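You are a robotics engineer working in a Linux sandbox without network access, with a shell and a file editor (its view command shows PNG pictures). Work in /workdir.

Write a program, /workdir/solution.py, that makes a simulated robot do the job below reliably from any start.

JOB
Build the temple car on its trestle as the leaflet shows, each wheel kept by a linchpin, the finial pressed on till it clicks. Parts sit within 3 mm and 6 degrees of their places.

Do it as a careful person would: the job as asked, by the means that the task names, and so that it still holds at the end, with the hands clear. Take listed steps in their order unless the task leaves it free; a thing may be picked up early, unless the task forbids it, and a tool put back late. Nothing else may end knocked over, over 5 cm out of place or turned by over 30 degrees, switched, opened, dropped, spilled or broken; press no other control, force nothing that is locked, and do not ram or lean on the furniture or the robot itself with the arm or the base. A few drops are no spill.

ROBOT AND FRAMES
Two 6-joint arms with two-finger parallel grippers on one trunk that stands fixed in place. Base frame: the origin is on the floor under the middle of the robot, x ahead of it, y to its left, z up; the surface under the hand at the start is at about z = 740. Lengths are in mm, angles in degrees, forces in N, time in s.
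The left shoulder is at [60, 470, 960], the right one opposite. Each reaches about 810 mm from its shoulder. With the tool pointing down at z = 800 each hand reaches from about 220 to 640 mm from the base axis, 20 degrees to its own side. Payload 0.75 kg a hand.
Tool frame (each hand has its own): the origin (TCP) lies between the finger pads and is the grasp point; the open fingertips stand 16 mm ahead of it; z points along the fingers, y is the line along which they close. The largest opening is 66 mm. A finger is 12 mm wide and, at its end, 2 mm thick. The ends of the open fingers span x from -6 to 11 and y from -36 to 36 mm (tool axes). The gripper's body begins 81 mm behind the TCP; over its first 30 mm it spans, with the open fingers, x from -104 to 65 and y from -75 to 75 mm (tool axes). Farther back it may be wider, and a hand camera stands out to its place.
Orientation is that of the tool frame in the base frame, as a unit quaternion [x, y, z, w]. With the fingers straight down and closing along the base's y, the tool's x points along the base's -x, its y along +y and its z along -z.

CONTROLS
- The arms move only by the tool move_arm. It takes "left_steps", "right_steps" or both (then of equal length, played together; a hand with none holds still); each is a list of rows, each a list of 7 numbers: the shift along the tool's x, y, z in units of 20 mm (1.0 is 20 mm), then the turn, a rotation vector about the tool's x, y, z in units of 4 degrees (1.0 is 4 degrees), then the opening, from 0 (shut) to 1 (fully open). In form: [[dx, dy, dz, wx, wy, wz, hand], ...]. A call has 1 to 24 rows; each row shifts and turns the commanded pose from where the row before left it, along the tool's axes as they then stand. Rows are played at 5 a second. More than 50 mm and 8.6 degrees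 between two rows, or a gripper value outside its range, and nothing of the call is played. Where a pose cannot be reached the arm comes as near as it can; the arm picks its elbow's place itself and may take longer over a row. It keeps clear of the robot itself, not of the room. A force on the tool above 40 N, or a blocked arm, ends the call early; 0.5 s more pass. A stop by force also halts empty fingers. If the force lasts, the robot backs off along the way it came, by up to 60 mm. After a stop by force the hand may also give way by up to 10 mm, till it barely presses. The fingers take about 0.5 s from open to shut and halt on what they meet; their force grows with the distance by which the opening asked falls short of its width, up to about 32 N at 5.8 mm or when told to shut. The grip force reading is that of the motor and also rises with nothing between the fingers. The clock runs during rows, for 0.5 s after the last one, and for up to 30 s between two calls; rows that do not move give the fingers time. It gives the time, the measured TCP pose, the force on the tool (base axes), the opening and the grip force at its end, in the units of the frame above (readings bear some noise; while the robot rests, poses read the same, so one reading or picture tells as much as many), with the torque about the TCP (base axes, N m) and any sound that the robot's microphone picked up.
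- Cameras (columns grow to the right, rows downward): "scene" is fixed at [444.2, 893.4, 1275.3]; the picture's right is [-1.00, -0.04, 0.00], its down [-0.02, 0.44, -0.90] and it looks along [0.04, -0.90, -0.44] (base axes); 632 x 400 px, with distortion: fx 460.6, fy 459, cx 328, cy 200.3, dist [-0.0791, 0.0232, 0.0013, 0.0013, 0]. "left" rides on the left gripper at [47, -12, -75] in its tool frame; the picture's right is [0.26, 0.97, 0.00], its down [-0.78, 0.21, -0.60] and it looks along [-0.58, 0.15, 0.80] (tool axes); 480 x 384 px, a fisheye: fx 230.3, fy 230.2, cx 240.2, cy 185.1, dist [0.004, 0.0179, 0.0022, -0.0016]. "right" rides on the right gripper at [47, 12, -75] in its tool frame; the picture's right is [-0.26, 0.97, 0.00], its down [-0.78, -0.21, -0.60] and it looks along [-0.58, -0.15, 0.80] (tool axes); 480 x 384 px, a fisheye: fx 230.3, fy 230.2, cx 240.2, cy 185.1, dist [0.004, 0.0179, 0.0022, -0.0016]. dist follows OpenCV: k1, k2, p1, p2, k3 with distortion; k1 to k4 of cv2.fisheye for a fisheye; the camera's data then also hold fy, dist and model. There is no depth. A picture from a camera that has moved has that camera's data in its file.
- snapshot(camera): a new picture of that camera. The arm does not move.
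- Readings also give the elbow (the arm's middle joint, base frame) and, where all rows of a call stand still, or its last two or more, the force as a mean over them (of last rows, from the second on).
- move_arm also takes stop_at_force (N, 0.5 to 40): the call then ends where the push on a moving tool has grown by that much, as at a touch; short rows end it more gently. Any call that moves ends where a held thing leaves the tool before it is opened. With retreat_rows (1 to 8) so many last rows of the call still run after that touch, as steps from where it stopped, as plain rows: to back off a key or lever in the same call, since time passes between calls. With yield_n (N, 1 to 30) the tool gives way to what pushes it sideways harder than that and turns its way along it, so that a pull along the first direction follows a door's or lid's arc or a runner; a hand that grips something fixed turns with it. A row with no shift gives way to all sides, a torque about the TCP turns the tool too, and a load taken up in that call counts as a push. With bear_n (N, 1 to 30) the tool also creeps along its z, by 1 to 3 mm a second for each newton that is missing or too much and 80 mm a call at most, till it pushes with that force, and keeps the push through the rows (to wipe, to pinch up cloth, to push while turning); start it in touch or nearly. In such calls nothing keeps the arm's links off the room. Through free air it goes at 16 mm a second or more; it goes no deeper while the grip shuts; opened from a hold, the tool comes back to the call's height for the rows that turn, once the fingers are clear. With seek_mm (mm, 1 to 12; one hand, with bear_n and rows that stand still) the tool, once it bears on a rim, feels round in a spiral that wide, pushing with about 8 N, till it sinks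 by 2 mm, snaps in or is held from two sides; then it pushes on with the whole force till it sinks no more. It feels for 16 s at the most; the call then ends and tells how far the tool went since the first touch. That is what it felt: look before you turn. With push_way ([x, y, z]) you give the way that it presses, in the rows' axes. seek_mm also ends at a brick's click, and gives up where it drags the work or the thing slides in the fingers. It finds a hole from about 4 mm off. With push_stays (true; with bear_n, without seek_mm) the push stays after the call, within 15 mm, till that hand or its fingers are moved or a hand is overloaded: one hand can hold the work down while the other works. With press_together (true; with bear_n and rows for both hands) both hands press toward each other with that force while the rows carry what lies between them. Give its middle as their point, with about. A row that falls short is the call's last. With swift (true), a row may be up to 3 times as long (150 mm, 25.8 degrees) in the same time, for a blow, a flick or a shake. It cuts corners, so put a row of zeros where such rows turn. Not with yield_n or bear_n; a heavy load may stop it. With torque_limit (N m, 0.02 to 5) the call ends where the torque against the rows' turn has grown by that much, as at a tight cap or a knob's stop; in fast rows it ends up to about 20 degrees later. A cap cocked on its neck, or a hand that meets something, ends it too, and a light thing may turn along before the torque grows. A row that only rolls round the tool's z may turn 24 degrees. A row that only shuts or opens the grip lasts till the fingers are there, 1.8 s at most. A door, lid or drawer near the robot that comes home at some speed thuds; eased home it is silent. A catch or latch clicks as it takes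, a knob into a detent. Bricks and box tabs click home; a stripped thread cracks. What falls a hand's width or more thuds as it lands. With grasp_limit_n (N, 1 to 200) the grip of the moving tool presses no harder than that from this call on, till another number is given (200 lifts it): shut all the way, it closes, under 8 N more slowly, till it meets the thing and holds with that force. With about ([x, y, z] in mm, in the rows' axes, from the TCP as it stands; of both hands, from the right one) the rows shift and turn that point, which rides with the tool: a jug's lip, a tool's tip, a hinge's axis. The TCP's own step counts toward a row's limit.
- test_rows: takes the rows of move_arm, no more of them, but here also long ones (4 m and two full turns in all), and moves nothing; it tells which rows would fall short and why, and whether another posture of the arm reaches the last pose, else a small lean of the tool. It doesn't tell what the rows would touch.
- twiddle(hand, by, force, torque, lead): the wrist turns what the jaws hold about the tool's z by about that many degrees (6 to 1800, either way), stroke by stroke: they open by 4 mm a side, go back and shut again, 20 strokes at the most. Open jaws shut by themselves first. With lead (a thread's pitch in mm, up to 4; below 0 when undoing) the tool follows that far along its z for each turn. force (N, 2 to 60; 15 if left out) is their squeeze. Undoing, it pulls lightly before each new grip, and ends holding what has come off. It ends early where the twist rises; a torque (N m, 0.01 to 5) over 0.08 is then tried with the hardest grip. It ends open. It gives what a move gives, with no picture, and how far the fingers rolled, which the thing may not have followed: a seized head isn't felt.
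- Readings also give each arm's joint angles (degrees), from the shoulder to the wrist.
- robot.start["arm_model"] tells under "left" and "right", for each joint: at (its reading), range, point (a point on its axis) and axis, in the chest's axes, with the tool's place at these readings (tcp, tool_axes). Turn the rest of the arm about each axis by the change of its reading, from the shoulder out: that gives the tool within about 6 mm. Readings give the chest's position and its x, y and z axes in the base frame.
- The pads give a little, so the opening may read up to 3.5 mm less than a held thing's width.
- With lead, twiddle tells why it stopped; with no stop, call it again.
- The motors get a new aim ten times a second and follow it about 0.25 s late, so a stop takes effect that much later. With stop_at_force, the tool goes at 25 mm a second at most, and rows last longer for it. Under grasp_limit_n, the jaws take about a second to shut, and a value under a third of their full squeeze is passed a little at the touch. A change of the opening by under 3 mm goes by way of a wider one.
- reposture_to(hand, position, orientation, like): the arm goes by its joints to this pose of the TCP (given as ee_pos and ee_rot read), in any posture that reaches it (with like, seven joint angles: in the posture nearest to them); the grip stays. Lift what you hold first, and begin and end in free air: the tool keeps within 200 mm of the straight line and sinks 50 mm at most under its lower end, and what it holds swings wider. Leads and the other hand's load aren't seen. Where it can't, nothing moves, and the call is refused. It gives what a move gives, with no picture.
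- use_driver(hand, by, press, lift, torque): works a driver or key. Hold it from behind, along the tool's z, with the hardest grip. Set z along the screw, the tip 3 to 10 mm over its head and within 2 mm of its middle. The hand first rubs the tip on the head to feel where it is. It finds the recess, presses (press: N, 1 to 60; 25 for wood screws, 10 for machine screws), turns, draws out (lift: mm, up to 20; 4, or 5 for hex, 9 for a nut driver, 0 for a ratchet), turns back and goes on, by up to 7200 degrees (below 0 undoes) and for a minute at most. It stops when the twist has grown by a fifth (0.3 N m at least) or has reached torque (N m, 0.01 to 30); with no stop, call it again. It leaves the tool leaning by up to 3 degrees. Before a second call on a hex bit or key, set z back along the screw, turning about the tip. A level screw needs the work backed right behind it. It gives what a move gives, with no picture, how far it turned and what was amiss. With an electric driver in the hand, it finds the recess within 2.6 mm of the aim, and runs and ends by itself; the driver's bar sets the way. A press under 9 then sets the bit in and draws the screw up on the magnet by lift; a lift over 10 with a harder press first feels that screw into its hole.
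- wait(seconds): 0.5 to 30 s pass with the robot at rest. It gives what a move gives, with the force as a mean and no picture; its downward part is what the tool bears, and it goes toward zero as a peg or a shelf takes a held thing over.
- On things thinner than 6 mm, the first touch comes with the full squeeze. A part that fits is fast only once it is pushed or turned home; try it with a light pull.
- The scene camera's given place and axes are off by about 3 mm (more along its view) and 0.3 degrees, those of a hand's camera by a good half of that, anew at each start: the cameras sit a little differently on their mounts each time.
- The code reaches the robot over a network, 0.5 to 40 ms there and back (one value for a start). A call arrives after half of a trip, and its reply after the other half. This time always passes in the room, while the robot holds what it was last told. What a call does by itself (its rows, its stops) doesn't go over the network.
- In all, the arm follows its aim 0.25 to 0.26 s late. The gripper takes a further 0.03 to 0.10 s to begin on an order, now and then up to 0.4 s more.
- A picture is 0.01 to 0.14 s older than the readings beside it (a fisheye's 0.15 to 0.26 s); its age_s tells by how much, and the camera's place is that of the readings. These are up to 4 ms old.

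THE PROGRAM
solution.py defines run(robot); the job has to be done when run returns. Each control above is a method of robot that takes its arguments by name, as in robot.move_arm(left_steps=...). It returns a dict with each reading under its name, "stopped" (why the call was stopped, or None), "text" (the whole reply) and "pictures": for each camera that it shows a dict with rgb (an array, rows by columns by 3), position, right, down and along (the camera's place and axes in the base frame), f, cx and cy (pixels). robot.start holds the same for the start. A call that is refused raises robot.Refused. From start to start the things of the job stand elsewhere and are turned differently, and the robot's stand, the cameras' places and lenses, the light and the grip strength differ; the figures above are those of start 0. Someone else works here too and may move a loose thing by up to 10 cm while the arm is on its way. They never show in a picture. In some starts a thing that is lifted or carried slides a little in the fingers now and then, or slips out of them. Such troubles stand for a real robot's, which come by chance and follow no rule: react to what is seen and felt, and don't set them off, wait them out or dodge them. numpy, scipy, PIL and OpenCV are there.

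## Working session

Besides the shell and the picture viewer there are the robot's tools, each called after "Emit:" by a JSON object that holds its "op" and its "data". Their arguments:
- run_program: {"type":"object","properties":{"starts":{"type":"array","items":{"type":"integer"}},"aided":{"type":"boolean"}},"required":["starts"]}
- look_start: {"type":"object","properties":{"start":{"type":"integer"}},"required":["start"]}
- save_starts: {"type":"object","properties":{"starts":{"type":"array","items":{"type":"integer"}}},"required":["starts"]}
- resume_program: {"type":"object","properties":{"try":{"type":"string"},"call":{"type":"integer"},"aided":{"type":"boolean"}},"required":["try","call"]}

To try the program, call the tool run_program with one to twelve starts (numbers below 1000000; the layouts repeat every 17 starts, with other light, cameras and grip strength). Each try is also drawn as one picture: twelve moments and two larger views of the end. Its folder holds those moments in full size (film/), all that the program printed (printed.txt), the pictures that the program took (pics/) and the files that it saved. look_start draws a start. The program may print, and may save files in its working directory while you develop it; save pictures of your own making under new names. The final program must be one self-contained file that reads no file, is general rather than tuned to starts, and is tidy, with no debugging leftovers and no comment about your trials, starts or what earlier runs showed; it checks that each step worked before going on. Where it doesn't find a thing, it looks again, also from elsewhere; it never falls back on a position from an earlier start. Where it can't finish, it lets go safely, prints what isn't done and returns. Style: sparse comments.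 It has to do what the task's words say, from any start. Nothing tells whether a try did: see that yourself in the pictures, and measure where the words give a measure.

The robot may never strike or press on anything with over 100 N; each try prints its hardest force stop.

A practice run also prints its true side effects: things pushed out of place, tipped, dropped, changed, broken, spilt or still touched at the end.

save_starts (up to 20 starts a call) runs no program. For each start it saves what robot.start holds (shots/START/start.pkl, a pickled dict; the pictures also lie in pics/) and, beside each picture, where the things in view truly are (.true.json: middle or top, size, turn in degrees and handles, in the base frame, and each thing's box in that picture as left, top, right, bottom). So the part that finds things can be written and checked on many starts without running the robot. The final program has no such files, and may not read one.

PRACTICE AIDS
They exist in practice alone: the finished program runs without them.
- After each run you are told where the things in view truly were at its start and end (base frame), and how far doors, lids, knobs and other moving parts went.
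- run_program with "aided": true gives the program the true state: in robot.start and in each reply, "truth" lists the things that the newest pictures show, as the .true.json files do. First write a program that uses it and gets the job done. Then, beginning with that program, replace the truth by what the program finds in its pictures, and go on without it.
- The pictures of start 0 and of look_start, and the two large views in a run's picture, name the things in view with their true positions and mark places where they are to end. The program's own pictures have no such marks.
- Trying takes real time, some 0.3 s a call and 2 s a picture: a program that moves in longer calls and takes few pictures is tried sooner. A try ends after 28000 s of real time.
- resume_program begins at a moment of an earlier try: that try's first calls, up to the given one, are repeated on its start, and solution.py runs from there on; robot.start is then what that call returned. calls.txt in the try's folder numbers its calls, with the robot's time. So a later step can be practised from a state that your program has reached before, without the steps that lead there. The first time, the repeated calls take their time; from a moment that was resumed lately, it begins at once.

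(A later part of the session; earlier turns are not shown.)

```bash
cd /workdir && cat src/e_arm.py src/f_motion.py
```

```text
# ---------------------------------------------------------------- arms

OPEN = 66.0
UPPER, FOREARM, WRIST = np.array([59.55, 0, 300]), 300.0, 199.8
LIMITS = np.array([(-120, 120), (-60, 71), (24, 160), (-166, 166), (16, 119), (-166, 166)]).T * DEG
MOUNT = {'left': frame((47.1, -12.5, -75.2), rot((-0.5444, -0.4185, 1.2644))),
         'right': frame((47.1, 12.5, -75.2), rot((-0.4482, -0.5827, 1.7594)))}
HAND = [Box(span(30), span(75), (-110, -79), 'hand'), Box(span(32), span(36), (-235, -110), 'hand'),
        Box((-112, -30), span(25), (-142, -92), 'hand')]


def links(q):
    """Frames of the upper arm, the forearm, the wrist and the tool, seen from the shoulder."""
    q = np.moveaxis(q, -1, 0)
    upper = turns(EZ, q[0]) @ turns(EY, q[1])
    fore = upper @ frame(UPPER) @ turns(EY, q[2])
    wrist = fore @ frame(FOREARM * EZ) @ turns(EZ, q[3]) @ turns(EY, q[4])
    return upper, fore, wrist, wrist @ turns(EZ, q[5]) @ frame(WRIST * EZ)


def joints(tool):
    x, y, z = np.moveaxis(tool[..., :3, 3] - WRIST * tool[..., :3, 2], -1, 0)
    far, upper = np.sqrt(x * x + y * y + z * z), norm(UPPER)
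    waist, line = np.arctan2(y, x), np.arccos(z / far)
    with np.errstate(invalid='ignore'):
        shoulder = line - np.arccos((upper ** 2 + far ** 2 - FOREARM ** 2) / (2 * upper * far)) - angle(UPPER, EZ)
        fore = line + np.arccos((FOREARM ** 2 + far ** 2 - upper ** 2) / (2 * FOREARM * far))
    m = turns(EY, -fore) @ turns(EZ, -waist) @ tool
    return np.stack([waist, shoulder, fore - shoulder, np.arctan2(m[..., 1, 2], m[..., 0, 2]),
                     np.arccos(np.clip(m[..., 2, 2], -1, 1)), np.arctan2(m[..., 2, 1], -m[..., 2, 0])], -1)


def strain(q):
    """Grows as joints come near their limits."""
    room = np.nan_to_num(np.minimum(q - LIMITS[0], LIMITS[1] - q)).clip(0) / DEG
    return np.where(room.min(-1) > 0, (np.exp(-room / 10) + 6 * np.exp(-room / 0.7)).sum(-1), np.inf)


def fingers(width):
    """The two fingertips, and the rest of the fingers."""
    tips, rest = [], []
    for s in (1, -1):
        end, knee, root = (s * (width / 2 + np.array(y)) for y in ((0, 1.4), (4.5, 20.2), (6.5, 29)))
        tips.append(Box((-17.8, 17.7), knee, (-28, 16.8), 'hand', taper=((-1.45, 8.4), end)))
        rest += [Box((-27, 34), root, (-48, -28), 'hand', taper=((-17.8, 17.7), knee)),
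                 Box((-27, 34), root, (-79, -48), 'hand')]
    return tips, rest


@functools.cache
def hand_balls(name, width):
    """Balls that cover the gripper, its wrist and what is mounted on it."""
    balls = [(x, y, -93, 16) for x in (-17, 20) for y in np.linspace(-62, 62, 8)]
    balls += [(0, y, -108, 30) for y in (-45, 45)] + [(0, 0, z, 46) for z in (-128, -170, -212)]
    balls += [(-86, -10, -116, 26), (-86, 10, -116, 26), (-52, 0, -114, 25), (51, -13 * SIDE[name], -83, 15)]
    for s in (1, -1):
        for back in (1, 3.2, 6, 10, 15, 22, 31, 42, 54, 66, 80):
            radius = min(0.9 + 0.17 * back, 14)
            low, high = max(-1.45 - 0.365 * back, -24) + 0.7 * radius, 8.4 + 0.21 * back - 0.7 * radius
            high += 8 * (back == 66)
            balls += [(x, s * (width / 2 + 0.1 * back + radius), 16.8 - back, radius)
                      for x in np.linspace(low, high, 4 if back < 5 else 3)]
    return np.array(balls)


def carried(poses, balls):
    centres = balls[:, :3] @ np.swapaxes(poses[..., :3, :3], -1, -2) + poses[..., None, :3, 3]
    return np.concatenate([centres, np.broadcast_to(balls[:, 3:], centres.shape[:-1] + (1,))], -1)


class Arm:
    """One arm in the board's frame. It learns the errors of its readings from its camera."""

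    PRIOR = np.r_[np.full(6, 2.5 * DEG), np.full(3, 30), 0.3 * DEG, 0.3 * DEG, 2 * DEG]

    def __init__(self, robot, name):
        self.robot, self.name = robot, name
        self.shoulder = frame((60, 470 * SIDE[name], 960))
        self.stand = self.base = self.shoulder
        self.mount, self.errors, self.sights = MOUNT[name], np.zeros(12), []
        self.way, self.bias, self.miss = np.zeros((3, 6))
        self.opening, self.load, self.hold, self.girth = OPEN, None, None, 0.0
        self.busy = self.engaged = self.slipped = self.astray = self.clicked = False
        self.white, self.selfies = PAINTS['mat'], []
        self.read(robot.start)
        self.aim = self.want = self.q
        radii = self.balls(self.q, OPEN)[:, 3]
        self.coarse = (radii > 14.5) | (np.arange(len(radii)) % 4 == 0)

    @property
    def gape(self):
        return self.width if self.load else self.opening

    def read(self, reply):
        turn = Rotation.from_quat(reply[self.name + '_ee_rot']).as_matrix()
        self.q = joints(inv(self.shoulder) @ frame(reply[self.name + '_ee_pos'], turn))
        if self.load:
            self.load.pose = self.tool() @ self.hold
            self.slipped |= abs(reply[self.name + '_width'] - self.width) > 2.5
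        self.width, self.reply = reply[self.name + '_width'], reply
        self.clicked |= any(sound in str(reply.get('heard')) for sound in ('snap', 'click'))

    def call(self, control, **arguments):
        reply = control(**arguments)
        for arm in self, self.other:
            arm.read(reply)

    def tool(self, q=None):
        return self.base @ links((self.q if q is None else q) + self.errors[:6])[-1]

    def solve(self, tool):
        return joints(inv(self.base) @ tool) - self.errors[:6]

    def slopes(self, point):
        """How a frame that rides with the tool moves with each joint."""
        here = self.tool() @ point
        return np.array([offset(t @ point, here) for t in self.tool(self.q + 1e-5 * np.eye(6))]).T / 1e-5

    def calibrate(self, camera, cov):
        """Refits joint offsets and base to all camera poses found so far, and most closely to this one."""
        self.sights.append((self.q, camera, cov))
        q, seen, cov = (np.array(a) for a in zip(*self.sights[:-40][:8], *self.sights[-40:]))
        floor = np.r_[np.ones(len(q) - 1), 0.1][:, None, None] * spread(0.4, 0.1)
        weight = np.linalg.inv(np.linalg.cholesky(cov + floor))

        def misses(errors):
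            cameras = nudged(self.stand, errors[6:]) @ links(q + errors[:6])[-1] @ self.mount
            turn = Rotation.from_matrix(seen[:, :3, :3] @ cameras[:, :3, :3].swapaxes(1, 2)).as_rotvec()
            miss = np.einsum('nij,nj->ni', weight, np.c_[seen[:, :3, 3] - cameras[:, :3, 3], turn])
            return np.r_[miss.ravel(), errors / self.PRIOR]

        self.errors = least_squares(misses, self.errors, x_scale=self.PRIOR, loss='soft_l1', f_scale=2, max_nfev=12).x
        self.base = nudged(self.stand, self.errors[6:])
        self.read(self.reply)

    def balls(self, q, width):
        upper, fore, _, tool = (self.base @ t for t in links(q + self.errors[:6]))
        along = np.linspace(0, 1, 6)[:, None]
        return np.concatenate([carried(tool, hand_balls(self.name, width)),
                               carried(fore, along * (0, 0, 260, 0) + (0, 0, 0, 48)),
                               carried(upper, along[2:] * (0, 0, 300, 0) + (0, 0, 0, 55))], -2)

    def things(self):
        """The gripper and the forearm as they stand."""
        tips, rest = fingers(self.width)
        fore = self.base @ links(self.q + self.errors[:6])[1]
        eye = Box((42, 67), span(13, -13 * SIDE[self.name]), (-98, -80), 'hand')
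        return [Thing(tips, rest + HAND + [eye], self.tool()),
                Thing([], [Box(span(30), span(34), (-50, FOREARM), 'hand')], fore)]

    def send(self, aims):
        """Plays joint aims as rows; the robot keeps the last aim between calls."""
        aims = np.vstack([self.aim, *aims])
        aims[:, 1] = aims[:, 1].clip(None, 69.9 * DEG)
        poses = links(aims)[-1]
        steps = [inv(a) @ b for a, b in zip(poses, poses[1:])]
        rows = [np.r_[s[:3, 3] / 20, rotvec(s) / (4 * DEG), self.opening / OPEN].round(6).tolist() for s in steps]
        for first in range(0, len(rows), 24):
            self.call(self.robot.move_arm, **{self.name + '_steps': rows[first:first + 24]})
            if stopped := self.reply['stopped'] or 'out of reach' * ('out of reach' in self.reply['text']):
                note('STOP', self.reply['text'][:200].replace('\n', ' '))
                self.repose()
                raise Trouble(f'the {self.name} arm stopped: {stopped}')
        self.aim = aims[-1]
        for arm in self, self.other:
            if arm.slipped:
                raise Trouble(f'a part has slipped in the {arm.name} hand')

    def repose(self):
        """An absolute move to where the arm is, after which the robot's aim is known exactly."""
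        self.way, self.bias, self.miss = np.zeros((3, 6))
        self.aim, self.want = self.q + self.lead(self.q), self.q
        tool = self.shoulder @ links(self.aim)[-1]
        like = np.insert(self.aim / DEG * ((-1, 1, 1, -1, 1, -1) if self.name == 'left' else 1), 2, 0)
        self.call(self.robot.reposture_to, hand=self.name, position=tool[:3, 3].tolist(), like=like.tolist(),
                  orientation=Rotation.from_matrix(tool[:3, :3]).as_quat().tolist())

    def grip(self, opening):
        self.opening = min(opening, OPEN)
        self.settle()

    def settle(self, aims=()):
        """Ends a move with the joints' friction unloaded, so that the arm does not creep."""
        last = [self.aim, *aims][-1] - self.lead(self.want)
        self.way = np.zeros(6)
        self.send([*aims] + 2 * [last + self.lead(self.want)])

    def relax(self):
        """Aims at where the arm is, so that it presses on nothing."""
        (self.way, self.bias, self.miss), self.want = np.zeros((3, 6)), self.q
        self.send(np.linspace(self.aim, self.q + self.lead(self.q), 3)[1:])

    def lead(self, q):
        """How far the aim has to run ahead of the joints, against their sag and their friction."""
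        reach = norm(links(q)[-1][:2, 3]) / 1000
        sag = np.array([0, 0.33 + 1.9 * reach, 0.1 + 0.65 * reach, 0, 0, 0])
        play = np.array([0.11, 0.5 + 1.2 * reach, 0.32, 0.08, 0.15, 0.08])
        return (play * self.way - sag) * DEG

    def follow(self, path, pace=36.0):
        aims = [self.aim]
        for a, b in zip(path, path[1:]):
            self.way = np.sign(b - a)
            start, end = aims[-1], b + self.lead(b)
            poses = links(np.linspace(start, end, 21))[-1]
            moves = np.array([offset(s, t) for s, t in zip(poses, poses[1:])])
            count = 20 * max(norm(moves[:, :3], axis=1).max() / pace, norm(moves[:, 3:], axis=1).max() / (7.5 * DEG))
            count = int(max(count, np.abs(end - start).max() / (10 * DEG)))
            share = np.cumsum(np.r_[0.4, np.ones(count), 0.5, 0.2])
            aims += list(start + (end - start) * share[:, None] / share[-1])
        self.bias, self.want = np.zeros(6), path[-1]
        self.settle(aims[1:] + 2 * aims[-1:])
        self.learn(np.eye(4))

    def learn(self, point):
        self.miss = offset(self.tool(self.want) @ point, self.tool() @ point)
        self.bias += self.miss * np.repeat((0.45, 0.15), 3)

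    def step(self, target, point=np.eye(4)):
        """One short move that brings a frame on the tool to the target."""
        want, aim = (self.solve(t @ inv(point)) for t in (target, nudged(target, self.bias)))
        if not np.isfinite(want + aim).all():
            raise Trouble(f'the {self.name} arm is at the end of its reach')
        slopes = self.slopes(point)
        move = want - self.want + 0.5 * np.linalg.solve(slopes, self.miss * np.repeat((1, 0), 3))
        move *= norm(slopes[:3], axis=0) + 20
        way, before = self.way, self.lead(want)
        self.way = np.clip(way + 2 * move, -1, 1)
        start, end = self.aim + self.lead(want) - before, aim + self.lead(want)
        count = int(norm(offset(self.tool(end), self.tool(start)) * np.repeat((1, 100), 3)) / 7) + 1
        self.want = want
        self.send(np.linspace(start, end, count + 1)[int(abs(self.way - way)[1] < 0.5):])
        self.learn(point)

    def glide(self, target, point=np.eye(4), stride=12.0):
        """A straight move in corrected steps."""
        start = self.tool(self.want) @ point
        way = offset(target, start)
        count = int(max(norm(way[:3]) / stride, norm(way[3:]) / (5 * DEG)) + 0.99)
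        for k in range(1, count + 1):
            self.step(nudged(start, way * k / count), point)


# ---------------------------------------------------------------- getting about

class Room:
    """What stands where, and how the arms get past it."""

    def __init__(self, robot):
        self.robot = robot
        self.arms = left, right = [Arm(robot, name) for name in SIDE]
        left.other, right.other = right, left
        self.board, self.car = board_model(), car_model()
        self.leaflet = Thing([], [Box((172, 500), (-220, 430), (TABLE, 290), 'none', taper=((270, 500), (-220, 430)))])
        self.trunk = Thing([], [Box((-300, 200), span(610), (0, 835), 'none')] +
                           [Box(span(90, 60), span(90, 470 * s), (835, 900), 'none') for s in (1, -1)])
        self.parts, self.fences = [], [self.leaflet, Thing([], [Box(span(260), span(460), (0, 100), 'none')])]
        self.anchor(frame((-520, 0, -760)), self.arms)

    def anchor(self, base, arms):
        self.trunk.pose = base
        for arm in arms:
            arm.stand = arm.base = base @ arm.shoulder

    def things(self, *but):
        parts = [p for p in self.parts if p.pose is not None and p not in but]
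        return [self.board, self.car, self.trunk] + parts

    def room(self, arm, q, width, hold=None, load=None, but=()):
        """The gap between the things and an arm in the postures q, with what it holds."""
        balls = arm.balls(q, width)
        if load:
            balls = np.concatenate([balls, carried(arm.tool(q) @ hold, load.kind.balls)], -2)
        return clearance(balls, self.things(load, arm.other.load, *but) + self.fences)

    def body(self, arm, q):
        balls = arm.balls(q, arm.gape)[..., arm.coarse, :]
        if arm.load:
            balls = np.concatenate([balls, carried(arm.tool(q) @ arm.hold, arm.load.kind.balls[::3])], -2)
        return balls

    def apart(self, arm, q):
        """The gap between the two arms."""
        a, b = self.body(arm, q), self.body(arm.other, arm.other.q)
        gap = cdist(a[..., :3].reshape(-1, 3), b[:, :3]) - b[:, 3]
        return (gap.min(1).reshape(a.shape[:-1]) - a[..., 3]).min(-1)

    def route(self, arm, goal):
        """The shortest of a family of joint paths that rise, cross over and come down."""
        def gaps(q):
            return np.minimum(self.room(arm, q, arm.gape, arm.hold, arm.load), self.apart(arm, q) - 15)

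        ends = np.array([arm.q, goal])
        tips, tight = arm.tool(ends)[:, :3, 3], gaps(ends)

        @functools.cache
        def free(i, j, margin):
            q = np.linspace(nodes[i], nodes[j], int(lengths[i, j] / (1.6 * DEG)) + 2)
            need = np.minimum(tight - 2, 0.5 * margin) + margin / 120 * cdist(arm.tool(q)[:, :3, 3], tips)
            return all((gaps(q[k]) > need[k].min(1).clip(None, margin)).all() for k in np.s_[::4, :])

        lifts = [(0, -s, e, 0, 0, 0) for s, e in ((0, 0), (4, 0), (4, 6), (8, 2), (9, 12), (6, -8), (14, 5), (16, 20),
                                                  (14, -12), (24, 12), (24, -15), (36, 30))]
        nodes = np.clip((ends[:, None] + np.array(lifts) * DEG).reshape(-1, 6), *(LIMITS + [[-0.1], [0.08]]))
        nodes = np.vstack([nodes, np.r_[ends[:, 0].mean(), 0, 85 * DEG, ends[:, 3:].mean(0)]])
        lengths = cdist(*2 * [nodes * (1, 1, 0.8, 0.4, 0.4, 0.25)])
        n = len(lifts)
        paths = [list(dict.fromkeys((0, i, *via, n + j, n))) for i in range(n) for j in range(n) for via in ((), (-1,))]
        paths.sort(key=lambda p: lengths[p[:-1], p[1:]].sum() + 0.03 * len(p))
        for margin, path in itertools.product((24, 10), paths):
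            if all(free(*edge, margin) for edge in sorted(zip(path, path[1:]), key=lambda edge: lengths[edge])):
                return nodes[path]

    def travel(self, arm, goal, pace=36.0):
        path = self.route(arm, goal) if self.apart(arm, goal) > 15 else None
        if path is None and not arm.other.busy:
            self.park(arm.other)
            path = self.route(arm, goal)
        if path is None:
            raise Trouble(f'no free way for the {arm.name} arm')
        arm.follow(path, pace)

    def park(self, arm):
        goal = np.array([-10 * SIDE[arm.name], 0, 95, 0, 60, 0]) * DEG
        if np.abs(arm.q - goal).max() > 3 * DEG and (path := self.route(arm, goal)) is not None:
            arm.follow(path)

    def vantages(self, arm, spot, favour, distances=(190, 240), marks=None, but=()):
        """Postures from which the arm's camera sees the spot, the best first."""
        sight = inv(arm.mount @ turns(EX, 21 * DEG))
        ways = turns(EZ, np.arange(0, 360, 15) * DEG)[:, None] @ turns(EY, np.arange(107, 180, 13) * DEG)
        ways = (ways[..., None, :, :] @ turns(EZ, np.arange(0, 360, 30) * DEG)).reshape(-1, 4, 4)
        tools = np.concatenate([frame(spot) @ ways @ frame(-far * EZ) @ sight for far in distances])
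        q, eyes = arm.solve(tools), (tools @ arm.mount)[:, :3, 3]
        cost = strain(q) + favour(unit(eyes - spot)) + norm(eyes - spot, axis=1) / 200
        cost += 0.25 * np.nan_to_num(norm(q - arm.q, axis=1))
        order = np.argsort(cost)[:min(np.isfinite(cost).sum(), 600)]
        for some in np.array_split(order, len(order) // 40 + 1):
            good = self.room(arm, q[some], arm.gape, arm.hold, arm.load) > 26
            if arm.other.busy:
                good &= self.apart(arm, q[some]) > 50
            for k in some[good]:
                if marks is not None:
                    hands = arm.other.things() if arm.other.busy else []
                    far = cast(self.things(*but) + hands, eyes[k], unit(marks - eyes[k]))[0]
                    if (far > norm(marks - eyes[k], axis=1) - 2).mean() < 0.6:
                        continue
                yield q[k]

    def face(self, arm, spot, favour, *args, **kwargs):
        for q in itertools.islice(self.vantages(arm, np.asarray(spot, float), favour, *args, **kwargs), 0, 30, 6):
            try:
                self.travel(arm, q)
                return True
            except Trouble as trouble:
                print(trouble)
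        return False
```

```bash
cd /workdir && cat src/g_sight.py src/h_grasp.py
```

```text
# ---------------------------------------------------------------- seeing

def toward(way, weight=3.0):
    return lambda ways: weight * (1 - ways @ unit(way))


def deck_in(view):
    """Where a view shows the red deck, at its height."""
    grid = np.stack(np.meshgrid(np.arange(-220, 221, 4), np.arange(-340, 341, 4), DECK, indexing='ij'), -1)[:, :, 0]
    uv = view.pixels(grid)
    shade = lookup(view.tone, uv)
    red = np.float32((shade[..., 1] - 1.5 * shade[..., 2] > 0.1) & (shade[..., 1] > 0.03) & view.shows(uv))
    score = cv2.blur(red, (25, 35)) - 0.5 * cv2.blur(red, (35, 45))
    if score.max() > 0.5:
        return grid[np.unravel_index(score.argmax(), score.shape)] * (1, 1, 0)


class Sight(Room):
    """Takes pictures and keeps the model of the room true to them."""

    def __init__(self, robot):
        super().__init__(robot)
        self.parts = [Part(*rack) for rack in RACKS]
        self.parts += [Part(kind) for kind in (ROOF, ORANGE, BLUE, SEAT, WHEEL, WHEEL, WHEEL, WHEEL, FINIAL, WHITE)]
        self.angles = itertools.count(0, 2.4)

    def register(self, view, pivot, cov, draws=1500):
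        """Corrects the pose of a view by the edges of the board and the car."""
        for wide in (True, False):
            outline = Outline(view, [self.board, self.car], self.things())
            if wide:
                fit = Fit([outline], pivot, cov).rough(draws).fine((6, 4))
            else:
                fit = Fit([outline], view.pose[:3, 3], spread(3, 1)).fine()
            view.pose = inv(fit.move) @ view.pose
        return fit

    def look(self, arm):
        if arm.way.any():
            arm.settle()
        view = View(self.robot.snapshot(camera=arm.name)['pictures'][arm.name])
        view.balance(arm.white)
        if len(arm.sights) < 3 and not arm.load:
            self.find_fingers(arm, view)
        view.pose = arm.tool() @ arm.mount
        view.hide(arm.things() + arm.other.things())
        mat = cv2.erode(np.uint8(view.expect(self.things()) == PAINT['mat']), None) & view.usable[2::GRID, 2::GRID]
        if mat.sum() > 200:
            arm.white = np.percentile(view.raw[2::GRID, 2::GRID][mat > 0], 60 if arm.sights else 75, axis=0)
            view.balance(arm.white)
        if arm.sights:
            cov, draws = (spread(8, 2), 3000) if len(arm.sights) < 5 else (spread(2, 0.5), 300)
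            fit = self.register(view, view.pose[:3, 3], cov, draws)
        else:
            deck = deck_in(view)
            if deck is None:
                return None
            self.anchor(shifted(arm.stand @ inv(arm.shoulder), -deck), [a for a in self.arms if not a.sights])
            view.pose = shifted(view.pose, -deck)
            fit = self.register(view, DECK * EZ, spread((8, 8, 15), 3), 6000)
        view.share = fit.share
        if fit.share > 0.4 and fit.count > 60:
            arm.calibrate(view.pose, fit.cov)
        view.pose, view.hands = arm.tool() @ arm.mount, arm.things() + arm.other.things()
        view.hide(view.hands)
        for part in self.loose():
            if norm(part.middle - view.pose[:3, 3]) < 300 and part.confirmed < 2:
                fit = Fit([Outline(view, [part], self.things() + view.hands, 2)], part.middle, spread(1.5, 2)).fine()
                part.doubtful |= fit.total > 15 and fit.share < 0.12
        return view

    def loose(self):
        return [part for part in self.things(*(arm.load for arm in self.arms))[3:] if not part.fitted]

    def find_fingers(self, arm, view):
        """Finds how the camera sits on the hand from the outline of the fingertips."""
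        hand = Thing(*fingers(arm.width))
        arm.selfies.append((copy.copy(view), hand))
        for view, _ in arm.selfies:
            view.pose = MOUNT[arm.name]
        outlines = [Outline(view, [hand], [hand]) for view, hand in arm.selfies]
        fit = Fit(outlines, view.pose[:3, 3], spread((1.5, 1.5, 2.2), 0.15)).rough().fine()
        if fit.share > 0.4:
            arm.mount = inv(fit.move) @ MOUNT[arm.name]

    def find_board(self):
        for arm in self.arms:
            arm.repose()
        for arm, y in itertools.product(self.arms, (0, 120, -120, 0, 220, -220)):
            if not arm.sights and self.face(arm, (0, y, DECK), toward((-1, SIDE[arm.name], 3)), (340,)):
                self.look(arm)
        if not all(arm.sights for arm in self.arms):
            raise Trouble('the chassis is not to be seen')

    def survey(self, turn):
        views = []
        for arm in self.arms:
            arm.opening = OPEN
            for spot, way in (((-150, 50, 0), (-0.3, 1, 3)), ((90, 130, 0), (0, 1, 2)), ((50, 320, 0), (0.3, 0.3, 2)),
                              ((-130, 300, 0), (0.5, 0.5, 2)), ((-120, 190, 0), (-1, 0.6, 2))):
                mirror = np.array((1, SIDE[arm.name], 1))
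                if self.face(arm, spot * mirror, toward(rot(turn * EZ) @ way * mirror, 6), (290,)):
                    views.append(self.look(arm))
        return views

    def refine(self, part, views, cov, pivot=None, rough=False):
        """Moves a part onto its edges in the views."""
        start, scene = part.pose, self.things(part) + [part, self.leaflet]
        pivot, nudge = part.middle if pivot is None else pivot, np.zeros(6)
        for reaches in [()] * rough + [(4, 2.5), (2.5, 1.5)]:
            outlines = [Outline(view, [part], scene + view.hands, 2) for view in views]
            for outline in outlines:
                outline.x = apply(start @ inv(part.pose), outline.x)
            fit = Fit(outlines, pivot, cov, nudge)
            nudge = (fit.fine(reaches) if reaches else fit.rough()).nudge
            part.pose = fit.move @ start
        return fit

    def judge(self, part, evidence, cov):
        """Refines the guessed pose of a part and rates it by its edges and its colours."""
        fit = self.refine(part, [e.view for e in evidence], cov)
        odds, area = sum(e.rate(part.kind, part.pose[None]) for e in evidence)[:, 0]
        return fit.share * fit.count / (fit.count + 8) + 0.5 * odds / (area + 0.3) - 0.04 * (part.pose[2, 2] < -0.5)

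    def matches(self, part, evidence, ground):
        """Rated poses in which a part may lie on a grid of the ground."""
        kind, found = part.kind, []
        for spot in likely_spots(kind, evidence, ground)[:6]:
            near = sorted((e for e in evidence if e.odds(spot[None] + 12 * EZ, kind.paints[:1])[1][0]),
                          key=lambda e: norm(e.view.pose[:3, 3] - spot))[:5]
            levels = ground[norm((ground - spot)[..., :2], axis=2) < kind.size, 2].round()
            guesses = [(z, False) for z in np.unique(levels) if (levels == z).mean() > 0.15]
            for (z, leaning), tilt in itertools.product(guesses + [(levels.mean(), True)], kind.rests if near else ()):
                part.pose = likely_pose(kind, near, np.r_[spot[:2], z], tilt, leaning)
                score = self.judge(part, near, spread(3, 12) if leaning else spread((3, 3, 0.4), (0.7, 0.7, 12)))
                gap = clearance(carried(part.pose[None], kind.balls), self.things(part), 12.0)[0]
                found.append((score - 0.02 * abs(gap) - 0.05 * leaning, part.pose))
            if any(score > 0.55 for score, _ in found):
                break
        return found

    def find(self, parts, views, near=None, hints=()):
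        """Looks for parts in the views: at the hinted poses, on the board and the table, and on the car."""
        x, y = np.arange(-256, 200, 4.0), np.arange(-540, 541, 4.0)
        if near is not None:
            x, y = (a[np.abs(a - np.clip(b, a[0], a[-1])) < 150] for a, b in zip((x, y), near))
        grid = np.stack(np.meshgrid(x, y, 0, indexing='ij'), -1)[:, :, 0]
        rays = unit(grid.reshape(-1, 3) - 1e5 * EZ)
        evidence = [Evidence(view).explain(self.things(*parts) + [self.leaflet]) for view in views]
        for part in parts:
            found = [(0.25, None)]
            for part.pose in hints if views else ():
                found.append((self.judge(part, evidence, spread(2, 4)) - 0.05, part.pose))
            for below in [self.board], [self.board, self.car] + [p for p in self.parts if p.fitted]:
                heights = 1e5 + cast(below, 1e5 * EZ, rays)[0] * rays[:, 2]
                found += self.matches(part, evidence, grid + heights.reshape(len(x), -1, 1) * EZ) if views else []
                score, part.pose = max(found, key=lambda match: match[0])
                if score > 0.45:
                    break
            part.doubtful = part.pose is not None and score < 0.5
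            if part.pose is not None:
                evidence = [e.explain([part]) for e in evidence]
            note('found', part.kind.name, score, part.pose is not None and (part.middle, part.pose[:3, 2]))

    def study(self, part):
        """Looks closely, from two sides, at the spot where a part should be."""
        kind, spot, hints = part.kind, part.middle, [part.pose]
        for place in (place for k, place in STEPS if k is kind and norm(part.gap(place)) < kind.depth + 30):
            hints += [place @ frame(out * EZ) for out in np.arange(0, kind.depth, 4)]
        arm = min(self.arms, key=lambda arm: norm(arm.base[:3, 3] - spot))
        views, way, arm.opening = [], unit((arm.base[:3, 3] - spot) * (1, 1, 0)), OPEN
        marks = spot + 12 * np.array([(a, b, 0.5) for a, b in CORNERS])
        for turn in (0.9, -0.9):
            if self.face(arm, spot, toward(rot(turn * EZ) @ way + 1.2 * EZ, 5), (220, 270), marks, (part,)):
                views.append(self.look(arm))
        self.find([part], views, spot, hints)
        part.confirmed = part.confirmed + 1 if part.pose is not None and norm(part.middle - spot) < 3 else 0
        part.doubtful = False

    def take_stock(self):
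        """Finds all loose parts, and looks again from elsewhere for those that it misses."""
        for _ in range(3):
            views = self.survey(next(self.angles))
            self.fences = [self.leaflet]
            note('errors', [a.errors / np.repeat((DEG, 1, DEG), (6, 3, 3)) for a in self.arms], [a.base[:3, 3] for a in self.arms])
            self.find([part for part in self.parts if part.pose is None], views)
            for part in self.loose():
                if part.doubtful:
                    self.study(part)
            if all(part.pose is not None for part in self.parts):
                return


# ---------------------------------------------------------------- picking up

TIP = np.array((3.4, 0, 16.8))
HOPELESS = 25.0
Grasp = collections.namedtuple('Grasp', 'cost arm part flip tool width way')


@functools.cache
def grasps(kind, count):
    """Tool poses in a part's frame by style and spin, with each style's width and drawback."""
    tools, widths, costs = [], [], []
    bites = [(3.5, 0), (6, 0), (10, 0)] + [(4, 0.22), (4, 0.45)] * (count > 24 and kind.grips[0][1] > 15)
    for (height, radius), tilt, (bite, aside) in itertools.product(kind.grips, circle(count * 5 // 4), bites):
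        rise = 2 * np.sin(tilt) ** 2 * (height < kind.low + 8)
        grip = -aside * radius * np.sign(np.sin(tilt)), 0, height + rise
        tool = frame(grip) @ turns(EY, np.pi - tilt) @ frame(bite * EZ - TIP)
        if clearance(carried(tool[None], hand_balls('left', 2 * radius + 3)), [Thing(kind.shapes)])[0] > 0:
            tools.append(turns(EZ, circle(count)) @ tool)
            widths.append(radius * (2 - 0.3 * aside ** 2))
            costs.append(0.4 - 0.4 * np.cos(tilt - 0.6) + 5 / bite + 11 * aside + 0.5 * (height != kind.grips[0][0]))
    return np.array(tools), np.outer(widths, np.ones(count)), np.outer(costs, np.ones(count))


class Hands(Sight):
    """Chooses grasps and picks parts up."""

    def effort(self, arm, part, tools, widths, slack, way, extra=()):
        """How awkward it is to bring the open fingers to each tool pose, and to shift the part along its way."""
        stages = [tools @ frame(-back * EZ) for back in (0, 18, 45)]
        q = arm.solve(np.array(stages + [frame(shift) @ tools for shift in np.reshape(way, (-1, 3))[-2:]]))
        cost = strain(q).max(0)
        board, *things = *self.things(part), *self.fences, *extra
        checks = ((q[:1], [board], slack, 1.5, 0), (q[:1], things, slack, 3, -4),
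                  (q[1:3], things + [board], slack, 3, -4), (q[3:], things + [board], 0, 3, -4))
        for width, (postures, some, gape, near, least) in itertools.product(np.unique(widths), checks):
            k = np.isfinite(cost) & (widths == width)
            gap = clearance(arm.balls(postures[:, k], min(width + gape, OPEN)) * (1, 1, 1, 1.15), some, 12.0).min(0)
            cost[k] += np.where(gap > least, 2 * np.exp(-gap.clip(least) / near) - gap.clip(None, 0), np.inf)
        return cost

    def ways_out(self, part):
        """Series of shifts by which a part comes free: off its peg, or out from under things and up."""
        if any(arm.load is part for arm in self.arms):
            return [[np.zeros(3)]]
        if shifts := part.way_off():
            return [shifts]

        def gaps(shifts, things):
            return clearance(carried(part.pose, part.kind.balls) + (shifts @ np.eye(3, 4))[..., None, :], things, 4.0)

        shifts = np.vstack([np.zeros(3)] + [far * turns(EZ, circle(16))[:, :3, 0] for far in (8, 16, 26, 40)])
        path = np.array([s * shifts + z * EZ for s, z in ((0.3, 2), (0.6, 2), *((1, z) for z in range(4, 60, 5)))])
        costs, ways = ((4 - gaps(path, self.things(part)[1:])) ** 2 + norm(shifts, axis=1) / 25).sum(0), []
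        for shift in shifts[costs.argsort()[:(costs < 1.3 * costs.min() + 0.1).sum()]]:
            if all(norm((shift - way[-1])[:2]) > 25 for way in ways):
                lifts = shift + np.arange(35, 90, 10)[:, None] * EZ
                ways.append([3 * EZ, shift + 3 * EZ] * int(shift.any()) + [lifts[gaps(lifts, self.things(part)).argmax()]])
        return ways

    def styles(self, part, goal=None, lift=20 * EZ, count=24):
        """For each arm, the grasps with which it can bring a part to a goal, with their costs."""
        found, period = {}, count // 4 if part.kind is ROOF else 1
        for arm in self.arms:
            tools, widths, costs = grasps(part.kind, count)
            if goal is not None:
                costs = costs + self.effort(arm, part, goal @ tools, widths, 6, lift)
                costs = np.tile(costs.reshape(len(tools), -1, period).min(1), count // period)
            found[arm] = [a[np.isfinite(costs)] for a in (tools, widths, costs)]
        return found

    def best_grasp(self, part, styles, extra=()):
        """Which of these grasps suits the part best as it lies."""
        best = Grasp(np.inf, *6 * [None])
        for arm, flip, way in itertools.product(styles, part.kind.flips, self.ways_out(part)):
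            tools, widths, costs = (a[styles[arm][2] < best.cost] for a in styles[arm])
            if len(tools):
                poses = part.pose @ flip @ tools
                costs += self.effort(arm, part, poses, widths, 8, way, extra)
                for tried in part.tried:
                    costs += 1.5 * np.exp(3 * ((poses * tried)[:, :3, :3].sum((1, 2)) - 3))
                if costs[k := costs.argmin()] < best.cost:
                    best = Grasp(costs[k], arm, part, flip, tools[k], widths[k], way)
        return best

    def standoff(self, arm, tool):
        """A pose back along the fingers from which the open hand can travel freely."""
        poses = np.array([shifted(tool @ frame(-far * EZ), up * EZ) for up in (0, 20) for far in (45, 60, 75, 30)])
        q = arm.solve(poses)
        good = np.isfinite(strain(q))
        if not good.any():
            raise Trouble(f'the {arm.name} arm has no room to draw back')
        gaps = np.minimum(self.room(arm, q[good], arm.gape), self.apart(arm, q[good]) - 15)
        return poses[good][(gaps.clip(None, 14) - 12 * (np.flatnonzero(good) > 3)).argmax()]

    def approach(self, grasp):
        _, arm, part, flip, tool, width, way = grasp
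        tool, slacks = part.pose @ flip @ tool, np.array([8, 10, 14])
        part.tried.append(tool)
        costs = self.effort(arm, part, np.array(3 * [tool]), width + slacks, 0, way) + 12 / slacks
        arm.opening = min(width + slacks[costs.argmin()], OPEN)
        self.travel(arm, arm.solve(self.standoff(arm, tool)))

    def close_on(self, grasp):
        _, arm, part, flip, tool, width, _ = grasp
        pose, arm.engaged, part.doubtful = part.pose @ flip, True, True
        arm.glide(pose @ tool @ frame(-12 * EZ))
        arm.glide(pose @ tool, stride=4)
        for _ in range(3):
            if norm(arm.miss[:3]) > 1.5:
                arm.step(pose @ tool)
        arm.grip(width + 1.5)
        arm.grip(0)
        note('gripped', width, arm.width, offset(arm.tool(), pose @ tool)[:3])
        if not -4 - width / 25 < arm.width - width < 2.5:
            raise Trouble(f'the fingers missed the {part.kind.name}')
        hold = inv(arm.tool()) @ pose
        arm.load, arm.hold, arm.girth = part, shifted(hold, -apply(hold @ tool, TIP) * EY), arm.width

    def pick(self, grasp):
        arm, part = grasp.arm, grasp.part
        self.approach(grasp)
        before = part.pose
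        fit = self.refine(part, [self.look(arm)], spread((2, 2, 0.6), (1, 1, 3)), rough=True)
        note('before grasp', part.kind.name, offset(part.pose, before) / np.repeat((1, DEG), 3), fit.share, fit.count)
        if fit.share < 0.3 or norm(offset(part.pose, before) * np.repeat((1, 30), 3)) > 4:
            part.pose, part.doubtful = before, part.confirmed < 2
        for other in self.loose():
            if other.doubtful and norm(other.middle - part.middle) < 280:
                raise Trouble(f'the {other.kind.name} is not where it was seen')
        self.close_on(grasp)
        self.draw_out(arm, grasp.way)

    def draw_out(self, arm, shifts):
        start = arm.tool()
        for shift in shifts:
            arm.glide(shifted(start, shift), stride=9)
        arm.engaged = False

    def let_go(self, arm):
        arm.load, arm.busy, arm.astray, arm.engaged = None, False, False, True
        arm.relax()
        arm.grip(arm.width + 8)
        arm.glide(arm.tool() @ frame(-10 * EZ), stride=5)
        arm.engaged = False
        arm.glide(self.standoff(arm, arm.tool(arm.want) @ frame(10 * EZ)), stride=18)
```

```bash
cd /workdir && cat src/i_fit.py src/j_main.py src/z_main.py
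```

```text
# ---------------------------------------------------------------- putting on

class Fitter(Hands):
    """Brings a held part to its place."""

    def aim_at(self, arm, place, lift):
        """The place, spun about its axis as suits the arm best, and the effort."""
        goals = place @ turns(EZ, circle(4 if arm.load.kind is ROOF else 180))
        tools = goals @ inv(arm.hold)
        cost = self.effort(arm, arm.load, tools, np.full(len(goals), arm.width + 1), 6, lift)
        cost += 0.1 * np.nan_to_num(norm(arm.solve(tools) - arm.q, axis=1))
        return goals[cost.argmin()], cost.min()

    def close_up(self, arm, kind, mouth):
        """A view that is true to what the part goes onto, and in which the hands hide no more than they do."""
        view = self.look(arm)
        below = {ROOF: PILLAR, ORANGE: ROOF, BLUE: ROOF, WHITE: ROOF, FINIAL: ROOF}.get(kind)
        outline = Outline(view, [p for p in self.parts if p.kind is below] or [self.car],
                          self.things() + view.hands + [self.leaflet], 2)
        outline.bold /= 1 + (norm(outline.x - mouth, axis=1) / (15 + kind.radius)) ** 4
        fit = Fit([outline], mouth, spread(1.0 if below else 0.5, 0.01)).fine()
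        view.pose, view.usable = inv(fit.move) @ view.pose, view.lens
        note('  close up', arm.name, view.share, fit.nudge[:3], fit.share, fit.count, view.pose[:3, 3] - mouth)
        return view

    def observe(self, arm, mouth, axis):
        """The arms that see the place, once the other hand's camera has been brought to another side of it."""
        own = unit((arm.tool() @ arm.mount)[:3, 3] - mouth)
        marks = mouth + np.array([(4 * a, 4 * b, z) for a, b in CORNERS for z in (2, 14)]) @ swing(EZ, axis).T
        arm.busy, arm.other.opening = True, OPEN
        there = self.face(arm.other, mouth + 5 * axis, lambda ways: 3 * (ways @ own) ** 2 + 2 * (ways @ axis) ** 2,
                          (170, 210, 260, 330), marks, (arm.load,))
        return [arm] + [arm.other] * there

    def measure_hold(self, arm, views):
        """Finds how the part lies in the fingers, and tells how far that is from what was thought."""
        part, tool, found = arm.load, arm.tool(), []
        pad = apply(tool, TIP - 6 * EZ)
        for turn, rough in [(0, False)] + [(turn, True) for turn in (0, 15, -15, 35, -35, 60, -60)]:
            part.pose = frame(pad, rot(turn * DEG * tool[:3, 1])) @ frame(-pad) @ tool @ arm.hold
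            cov = spread((4, 1, 4), (3, 8, 3), tool) if rough else spread((1, 0.5, 1), (1.5, 3, 1.5), tool)
            fit = self.refine(part, views, cov, pad, rough)
            found.append((fit.share - 0.04 * rough, part.pose))
            if rough and max(share for share, _ in found) > 0.45:
                break
        share, pose = max(found, key=lambda match: match[0])
        part.pose = tool @ arm.hold
        change = offset(pose, part.pose)
        note('  hold', [round(f[0], 2) for f in found], change / np.repeat((1, DEG), 3))
        if share < 0.2:
            sketch(self, views, part)
            arm.astray = True
            raise Trouble(f'the {part.kind.name} cannot be made out in the fingers')
        arm.hold, part.pose = inv(tool) @ pose, pose
        sketch(self, views, part)
        return norm(change * np.repeat((1, 40), 3))

    def insert(self, arm, goal, axis, depth):
        """Feeds the held part in, step by step, until it is home or goes no farther."""
        def height():
            return (arm.load.pose - goal)[:3, 3] @ axis

        level, free, trail = height(), arm.bias.copy(), []
        leeway = np.r_[2.5 + 2.5 * np.abs(axis), np.full(3, DEG)]
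        floor = -1.5 * axis[2]
        while height() > floor + 0.7 and (len(trail) < 6 or trail[-5] - trail[-1] > 1) and not arm.clicked:
            stride = 5 if 7 < height() < depth - 6 else 2
            level = max(np.clip(level - stride, height() - stride - 1.5, height() - 1), floor)
            arm.step(shifted(goal, level * axis), arm.hold)
            if height() > depth + 1:
                free = arm.bias.copy()
            arm.bias = np.clip(arm.bias, free - leeway, free + leeway)
            trail.append(height())
            note('   in', round(level, 1), (arm.load.pose - goal)[:3, 3], arm.miss[3:] / DEG, arm.bias[:3], arm.reply[arm.name + '_force'])
            if height() < 1.5 and level <= floor and trail[-2:][0] - trail[-1] < 0.3:
                break
        if arm.load.kind is not FINIAL or not depth:
            return height() < 2 or not depth
        for _ in range(20):
            if arm.clicked or height() > depth - 4:
                break
            arm.step(shifted(goal, (height() - 4) * axis), arm.hold)
            note('   press', (arm.load.pose - goal)[:3, 3], arm.bias[:3], arm.reply[arm.name + '_force'], arm.width)
        return arm.clicked

    def put(self, arm, place, axis=EZ, depth=0.0):
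        """Brings the held part to a place along an axis, lets go, and sees where it has come to rest."""
        part, kind, lift = arm.load, arm.load.kind, run_up(axis, depth)
        mouth = apply(place, (kind.low + depth) * EZ) if depth else apply(place, kind.middle)
        goal = self.aim_at(arm, place, lift)[0]
        self.travel(arm, arm.solve(shifted(goal, lift) @ inv(arm.hold)), 28)
        eyes = self.observe(arm, mouth, axis)
        for attempt in range(6):
            arm.glide(shifted(goal, run_up(axis, depth, 12)), arm.hold, 3)
            change = self.measure_hold(arm, [self.close_up(eye, kind, mouth) for eye in eyes])
            if change > 5:
                raise Trouble(f'the {kind.name} has slid in the fingers')
            if kind is not ROOF:
                goal = frame(goal[:3, 3], swing(part.pose[:3, 2], goal[:3, 2]) @ part.pose[:3, :3])
            target = shifted(goal, swing(EZ, axis) @ rot(attempt * np.pi / 2 * EZ) @ EX * 0.8 * (attempt > 1))
            arm.engaged = True
            arm.glide(shifted(target, run_up(axis, depth, 7)), arm.hold, 2)
            if self.insert(arm, target, axis, depth):
                break
            note('JAM', kind.name, (arm.load.pose - goal)[:3, 3])
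            arm.relax()
            for short in (7, 18):
                arm.glide(shifted(goal, run_up(axis, depth, short)), arm.hold, 6)
            arm.engaged = False
        else:
            arm.astray = True
            raise Trouble(f'the {kind.name} would not go on')
        self.let_go(arm)
        part.pose, part.confirmed = goal, 0
        views = [self.close_up(eye, kind, mouth) for eye in eyes]
        fit = self.refine(part, views, spread(1.5, 3))
        part.doubtful = fit.share < 0.3 or not part.sits_at(place)
        note('placed', kind.name, offset(part.pose, goal) / np.repeat((1, DEG), 3), fit.share)
        sketch(self, views, part)


# ---------------------------------------------------------------- the job

class Builder(Fitter):
    """Follows the leaflet, and sets right what goes wrong on the way."""

    def errand(self, kind):
        """The next place that a part of this kind is to fill, and the run up to it."""
        place = [place for k, place in STEPS if k is kind][sum(p.fitted for p in self.parts if p.kind is kind)]
        return place, run_up(place[:3, 2], kind.depth)

    def in_the_way(self, kind, margin):
        """The loose parts that lie where the next part of a kind has to pass, the nearest first."""
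        place = self.errand(kind)[0]
        path = [Thing(kind.shapes, pose=place @ frame(out * EZ)) for out in np.linspace(0, kind.depth + 7, 4)]
        gaps = {part: clearance(carried(part.pose[None], part.kind.balls), path, 99.0)[0] for part in self.loose()}
        return [part for part in sorted(gaps, key=gaps.get) if gaps[part] < margin]

    def cramped(self, kind):
        """Whether no hand has room at the next place of a kind."""
        return all((costs > 18).all() for count in (24, 72)
                   for _, _, costs in self.styles(Part(kind), *self.errand(kind), count).values())

    def free_spots(self, part):
        """Spots on the mat with room for a part, those that both arms reach well first."""
        size, spots = part.kind.size, []
        grid = np.mgrid[-160:91:15, -330:331:15, 26:27].reshape(3, -1).T
        ring = np.c_[np.vstack([r * turns(EZ, circle(10))[:, :3, 0] for r in (0, size / 2, size)]), [25] * 30]
        yard = Thing([], [Box(span(80), span(125), (0, 60), 'none')])
        tight = -clearance(np.c_[grid, 0 * grid[:, 0]][:, None] + ring, self.things(part) + [yard], 0.0)
        far = cdist(grid, [arm.base[:3, 3] for arm in self.arms]).max(1)
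        for spot in grid[(far + 100 * tight).argsort()] * (1, 1, 0):
            if len(spots) < 4 and all(norm(spot - other) > 70 for other in spots):
                spots.append(spot)
        return spots

    def stations(self, part):
        """Poses in which a part can rest on the free spots, by the effort of fitting it from there."""
        kind, pose, found = part.kind, part.pose, []
        styles = self.styles(part, *self.errand(kind), 36)
        for spot, tilt in itertools.product(self.free_spots(part), kind.rests[:1 if kind in (PILLAR, ROOF) else 2]):
            for yaw in circle(12)[:3] if kind is ROOF else circle(8 if 0 < tilt < 180 else 1):
                part.pose = resting(kind, spot, turns(EZ, [yaw]) @ turns(EY, tilt * DEG))[0]
                rolling = abs(part.pose[1, 2]) + np.sin(tilt * DEG)
                found.append((min(self.best_grasp(part, styles).cost, HOPELESS) + rolling, part.pose))
        part.pose = pose
        return sorted(found, key=lambda station: station[0])

    def choose(self, parts, due):
        """The grasp that best gets one of the parts to its place, by way of a station if need be or if it is early."""
        kind, plans = parts[0].kind, [(np.inf, None)]
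        place, lift = self.errand(kind)
        for count in (24, 72) if due else ():
            styles = self.styles(parts[0], place, lift, count)
            for part in parts:
                grasp = self.best_grasp(part, styles)
                plans.append((grasp.cost - part.middle[1] * np.sign(place[1, 3]) / 400, grasp))
            if min(cost for cost, _ in plans) < 4.5:
                break
        if min(cost for cost, _ in plans) > 8:
            for part in parts:
                easiest = self.best_grasp(part, self.styles(part, count=72))
                plans.append((easiest.cost + 15, easiest))
                for then, station in self.stations(part)[:12] if easiest.cost < np.inf else ():
                    if easiest.cost + then + 2 < min(cost for cost, _ in plans):
                        grasp = self.best_grasp(part, self.styles(part, station))
                        plans.append((grasp.cost + then + 1, grasp))
        cost, grasp = min(plans, key=lambda plan: plan[0])
        if cost == np.inf:
            for part in parts:
                part.doubtful = True
            raise Trouble(f'the {kind.name} is out of reach')
        note('==', kind.name, place[:3, 3], grasp.arm.name, grasp.cost, cost, 'tilt', np.arctan2(-grasp.tool[2, 0], -grasp.tool[2, 2]) / DEG, grasp.part.middle, grasp.arm.reply['clock'])
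        return grasp

    def hand_over(self, giver, goals, most):
        """Passes the held part to the other hand, if that can then bring it to one of the goals."""
        part, taker, found = giver.load, giver.other, []
        ways = turns(EZ, circle(12))[:, None] @ turns(EY, np.array([95, 115, 135]) * DEG)
        ways = (ways[:, :, None] @ turns(EZ, circle(8))).reshape(-1, 4, 4)
        postures = giver.solve(frame((-130, (giver.base + taker.base)[1, 3] / 2, 170)) @ ways)
        for giver.q in postures[strain(postures).argsort()[:30]]:
            part.pose = giver.tool() @ giver.hold
            if self.room(giver, giver.q[None], giver.width, giver.hold, part)[0] > 25:
                for extra, styles in goals:
                    grasp = self.best_grasp(part, {taker: styles[taker]}, giver.things())
                    found.append((grasp.cost + extra + strain(giver.q), giver.q, grasp))
        giver.read(giver.reply)
        cost, posture, grasp = min(found, key=lambda plan: plan[0], default=(np.inf, None, None))
        note('handover', cost, posture is not None and posture / DEG)
        if cost > most:
            return False
        self.travel(giver, posture, 28)
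        giver.busy = True
        self.approach(grasp)
        views = [self.close_up(arm, WHEEL, part.middle) for arm in self.arms]
        if self.measure_hold(giver, views) > 5:
            raise Trouble(f'the {part.kind.name} has slid in the fingers')
        self.close_on(grasp)
        taker.engaged = False
        self.let_go(giver)
        return True

    def deliver(self, arm, due):
        """Fits the held part, or else gets it into a better grasp or out of the way."""
        part, (place, lift) = arm.load, self.errand(arm.load.kind)
        if arm.astray:
            return self.lay_down(arm)
        if due and self.aim_at(arm, place, lift)[1] < HOPELESS:
            return self.put(arm, place, place[:3, 2], part.kind.depth)
        stations = self.stations(part)
        cost, station = min(((then + self.aim_at(arm, pose, 18 * EZ)[1], pose) for then, pose in stations),
                            key=lambda plan: plan[0])
        if cost > 14:
            goals = [(stations[0][0], self.styles(part, stations[0][1]))] + [(0, self.styles(part, place, lift))] * due
            if self.hand_over(arm, goals, min(cost, HOPELESS)):
                return
        note('set down', cost, station[:3, 3], station[:3, 2])
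        return self.put(arm, station) if cost < np.inf else self.lay_down(arm)

    def lay_down(self, arm):
        """Lowers a part, however it lies in the fingers, till it meets the mat, and lets go."""
        spot, above = self.free_spots(arm.load)[0], 1.5 * arm.load.kind.size + 15
        ways = turns(EZ, circle(12))[:, None] @ turns(EY, np.array([150, 175]) * DEG)
        tools = frame(spot + 8 * EZ) @ (ways[:, :, None] @ turns(EZ, circle(12))).reshape(-1, 4, 4) @ frame(-TIP)
        cost = self.effort(arm, arm.load, tools, np.full(len(tools), arm.width), 8, above * EZ)
        if cost.min() == np.inf:
            raise Trouble(f'there is no room to lay the {arm.load.kind.name} down')
        tool = tools[cost.argmin()]
        self.travel(arm, arm.solve(shifted(tool, above * EZ)), 28)
        for level in np.arange(above - 3, -3, -3):
            arm.step(shifted(tool, level * EZ))
            if arm.miss[2] < -5:
                break
        self.let_go(arm)

    def tidy(self):
        """Frees the hands after a mishap, and finds again what is not where it was."""
        for arm in self.arms:
            arm.busy = arm.slipped = False
        for arm in self.arms:
            if (part := arm.load) and arm.width < (arm.girth / 2 if arm.engaged else 1.2):
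                print(f'the {part.kind.name} has left the fingers')
                arm.load = None
                if not arm.engaged:
                    part.pose = shifted(part.pose, (20 - cast(self.things(part), part.middle, -EZ[None])[0].clip(0, 300)) * EZ)
            if arm.engaged and arm.load and not arm.clicked:
                arm.relax()
                self.draw_out(arm, part.way_off() or [15 * EZ])
            elif arm.engaged:
                self.let_go(arm)
        if not any(arm.load for arm in self.arms):
            doubtful = [part for part in self.loose() if part.doubtful]
            for part in doubtful:
                self.study(part)
            if any(part.pose is None for part in doubtful):
                self.take_stock()

    def build(self, kind, place):
        """Works on one step of the leaflet until its part is seen to sit in its place."""
        for _ in range(30):
            try:
                for arm in self.arms:
                    arm.clicked &= kind is FINIAL
                self.tidy()
                for part in self.loose():
                    if part.kind is kind and (self.arms[0].clicked if kind is FINIAL else part.sits_at(place)):
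                        part.pose, part.fitted = place, True
                        return True
                holders = [arm for arm in self.arms if arm.load]
                strays = self.in_the_way(kind, 60 if not holders and self.cramped(kind) else 8)
                if holders:
                    self.deliver(holders[0], holders[0].load.kind is kind and not strays)
                elif parts := strays[:1] or [part for part in self.loose() if part.kind is kind]:
                    self.pick(self.choose(parts, parts[0].kind is kind))
                else:
                    self.take_stock()
            except (Trouble, self.robot.Refused) as trouble:
                note('TROUBLE')
                print(trouble)
        return False

    def withdraw(self):
        """Lays down what is still held and takes both hands clear."""
        for arm in 2 * self.arms:
            arm.busy = arm.slipped = False
            try:
                if arm.engaged:
                    self.let_go(arm)
                if arm.load:
                    self.lay_down(arm)
                self.park(arm)
            except (Trouble, self.robot.Refused) as trouble:
                print(trouble)


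def run(robot):
    builder, done = Builder(robot), 0
    try:
        builder.find_board()
        builder.take_stock()
        while done < len(STEPS) and builder.build(*STEPS[done]):
            done += 1
    except (Trouble, robot.Refused) as trouble:
        print(trouble)
    builder.withdraw()
    missing = ', '.join(kind.name for kind, _ in STEPS[done:])
    print(f'Not done: {missing}.' if missing else 'The temple car is built.')
```

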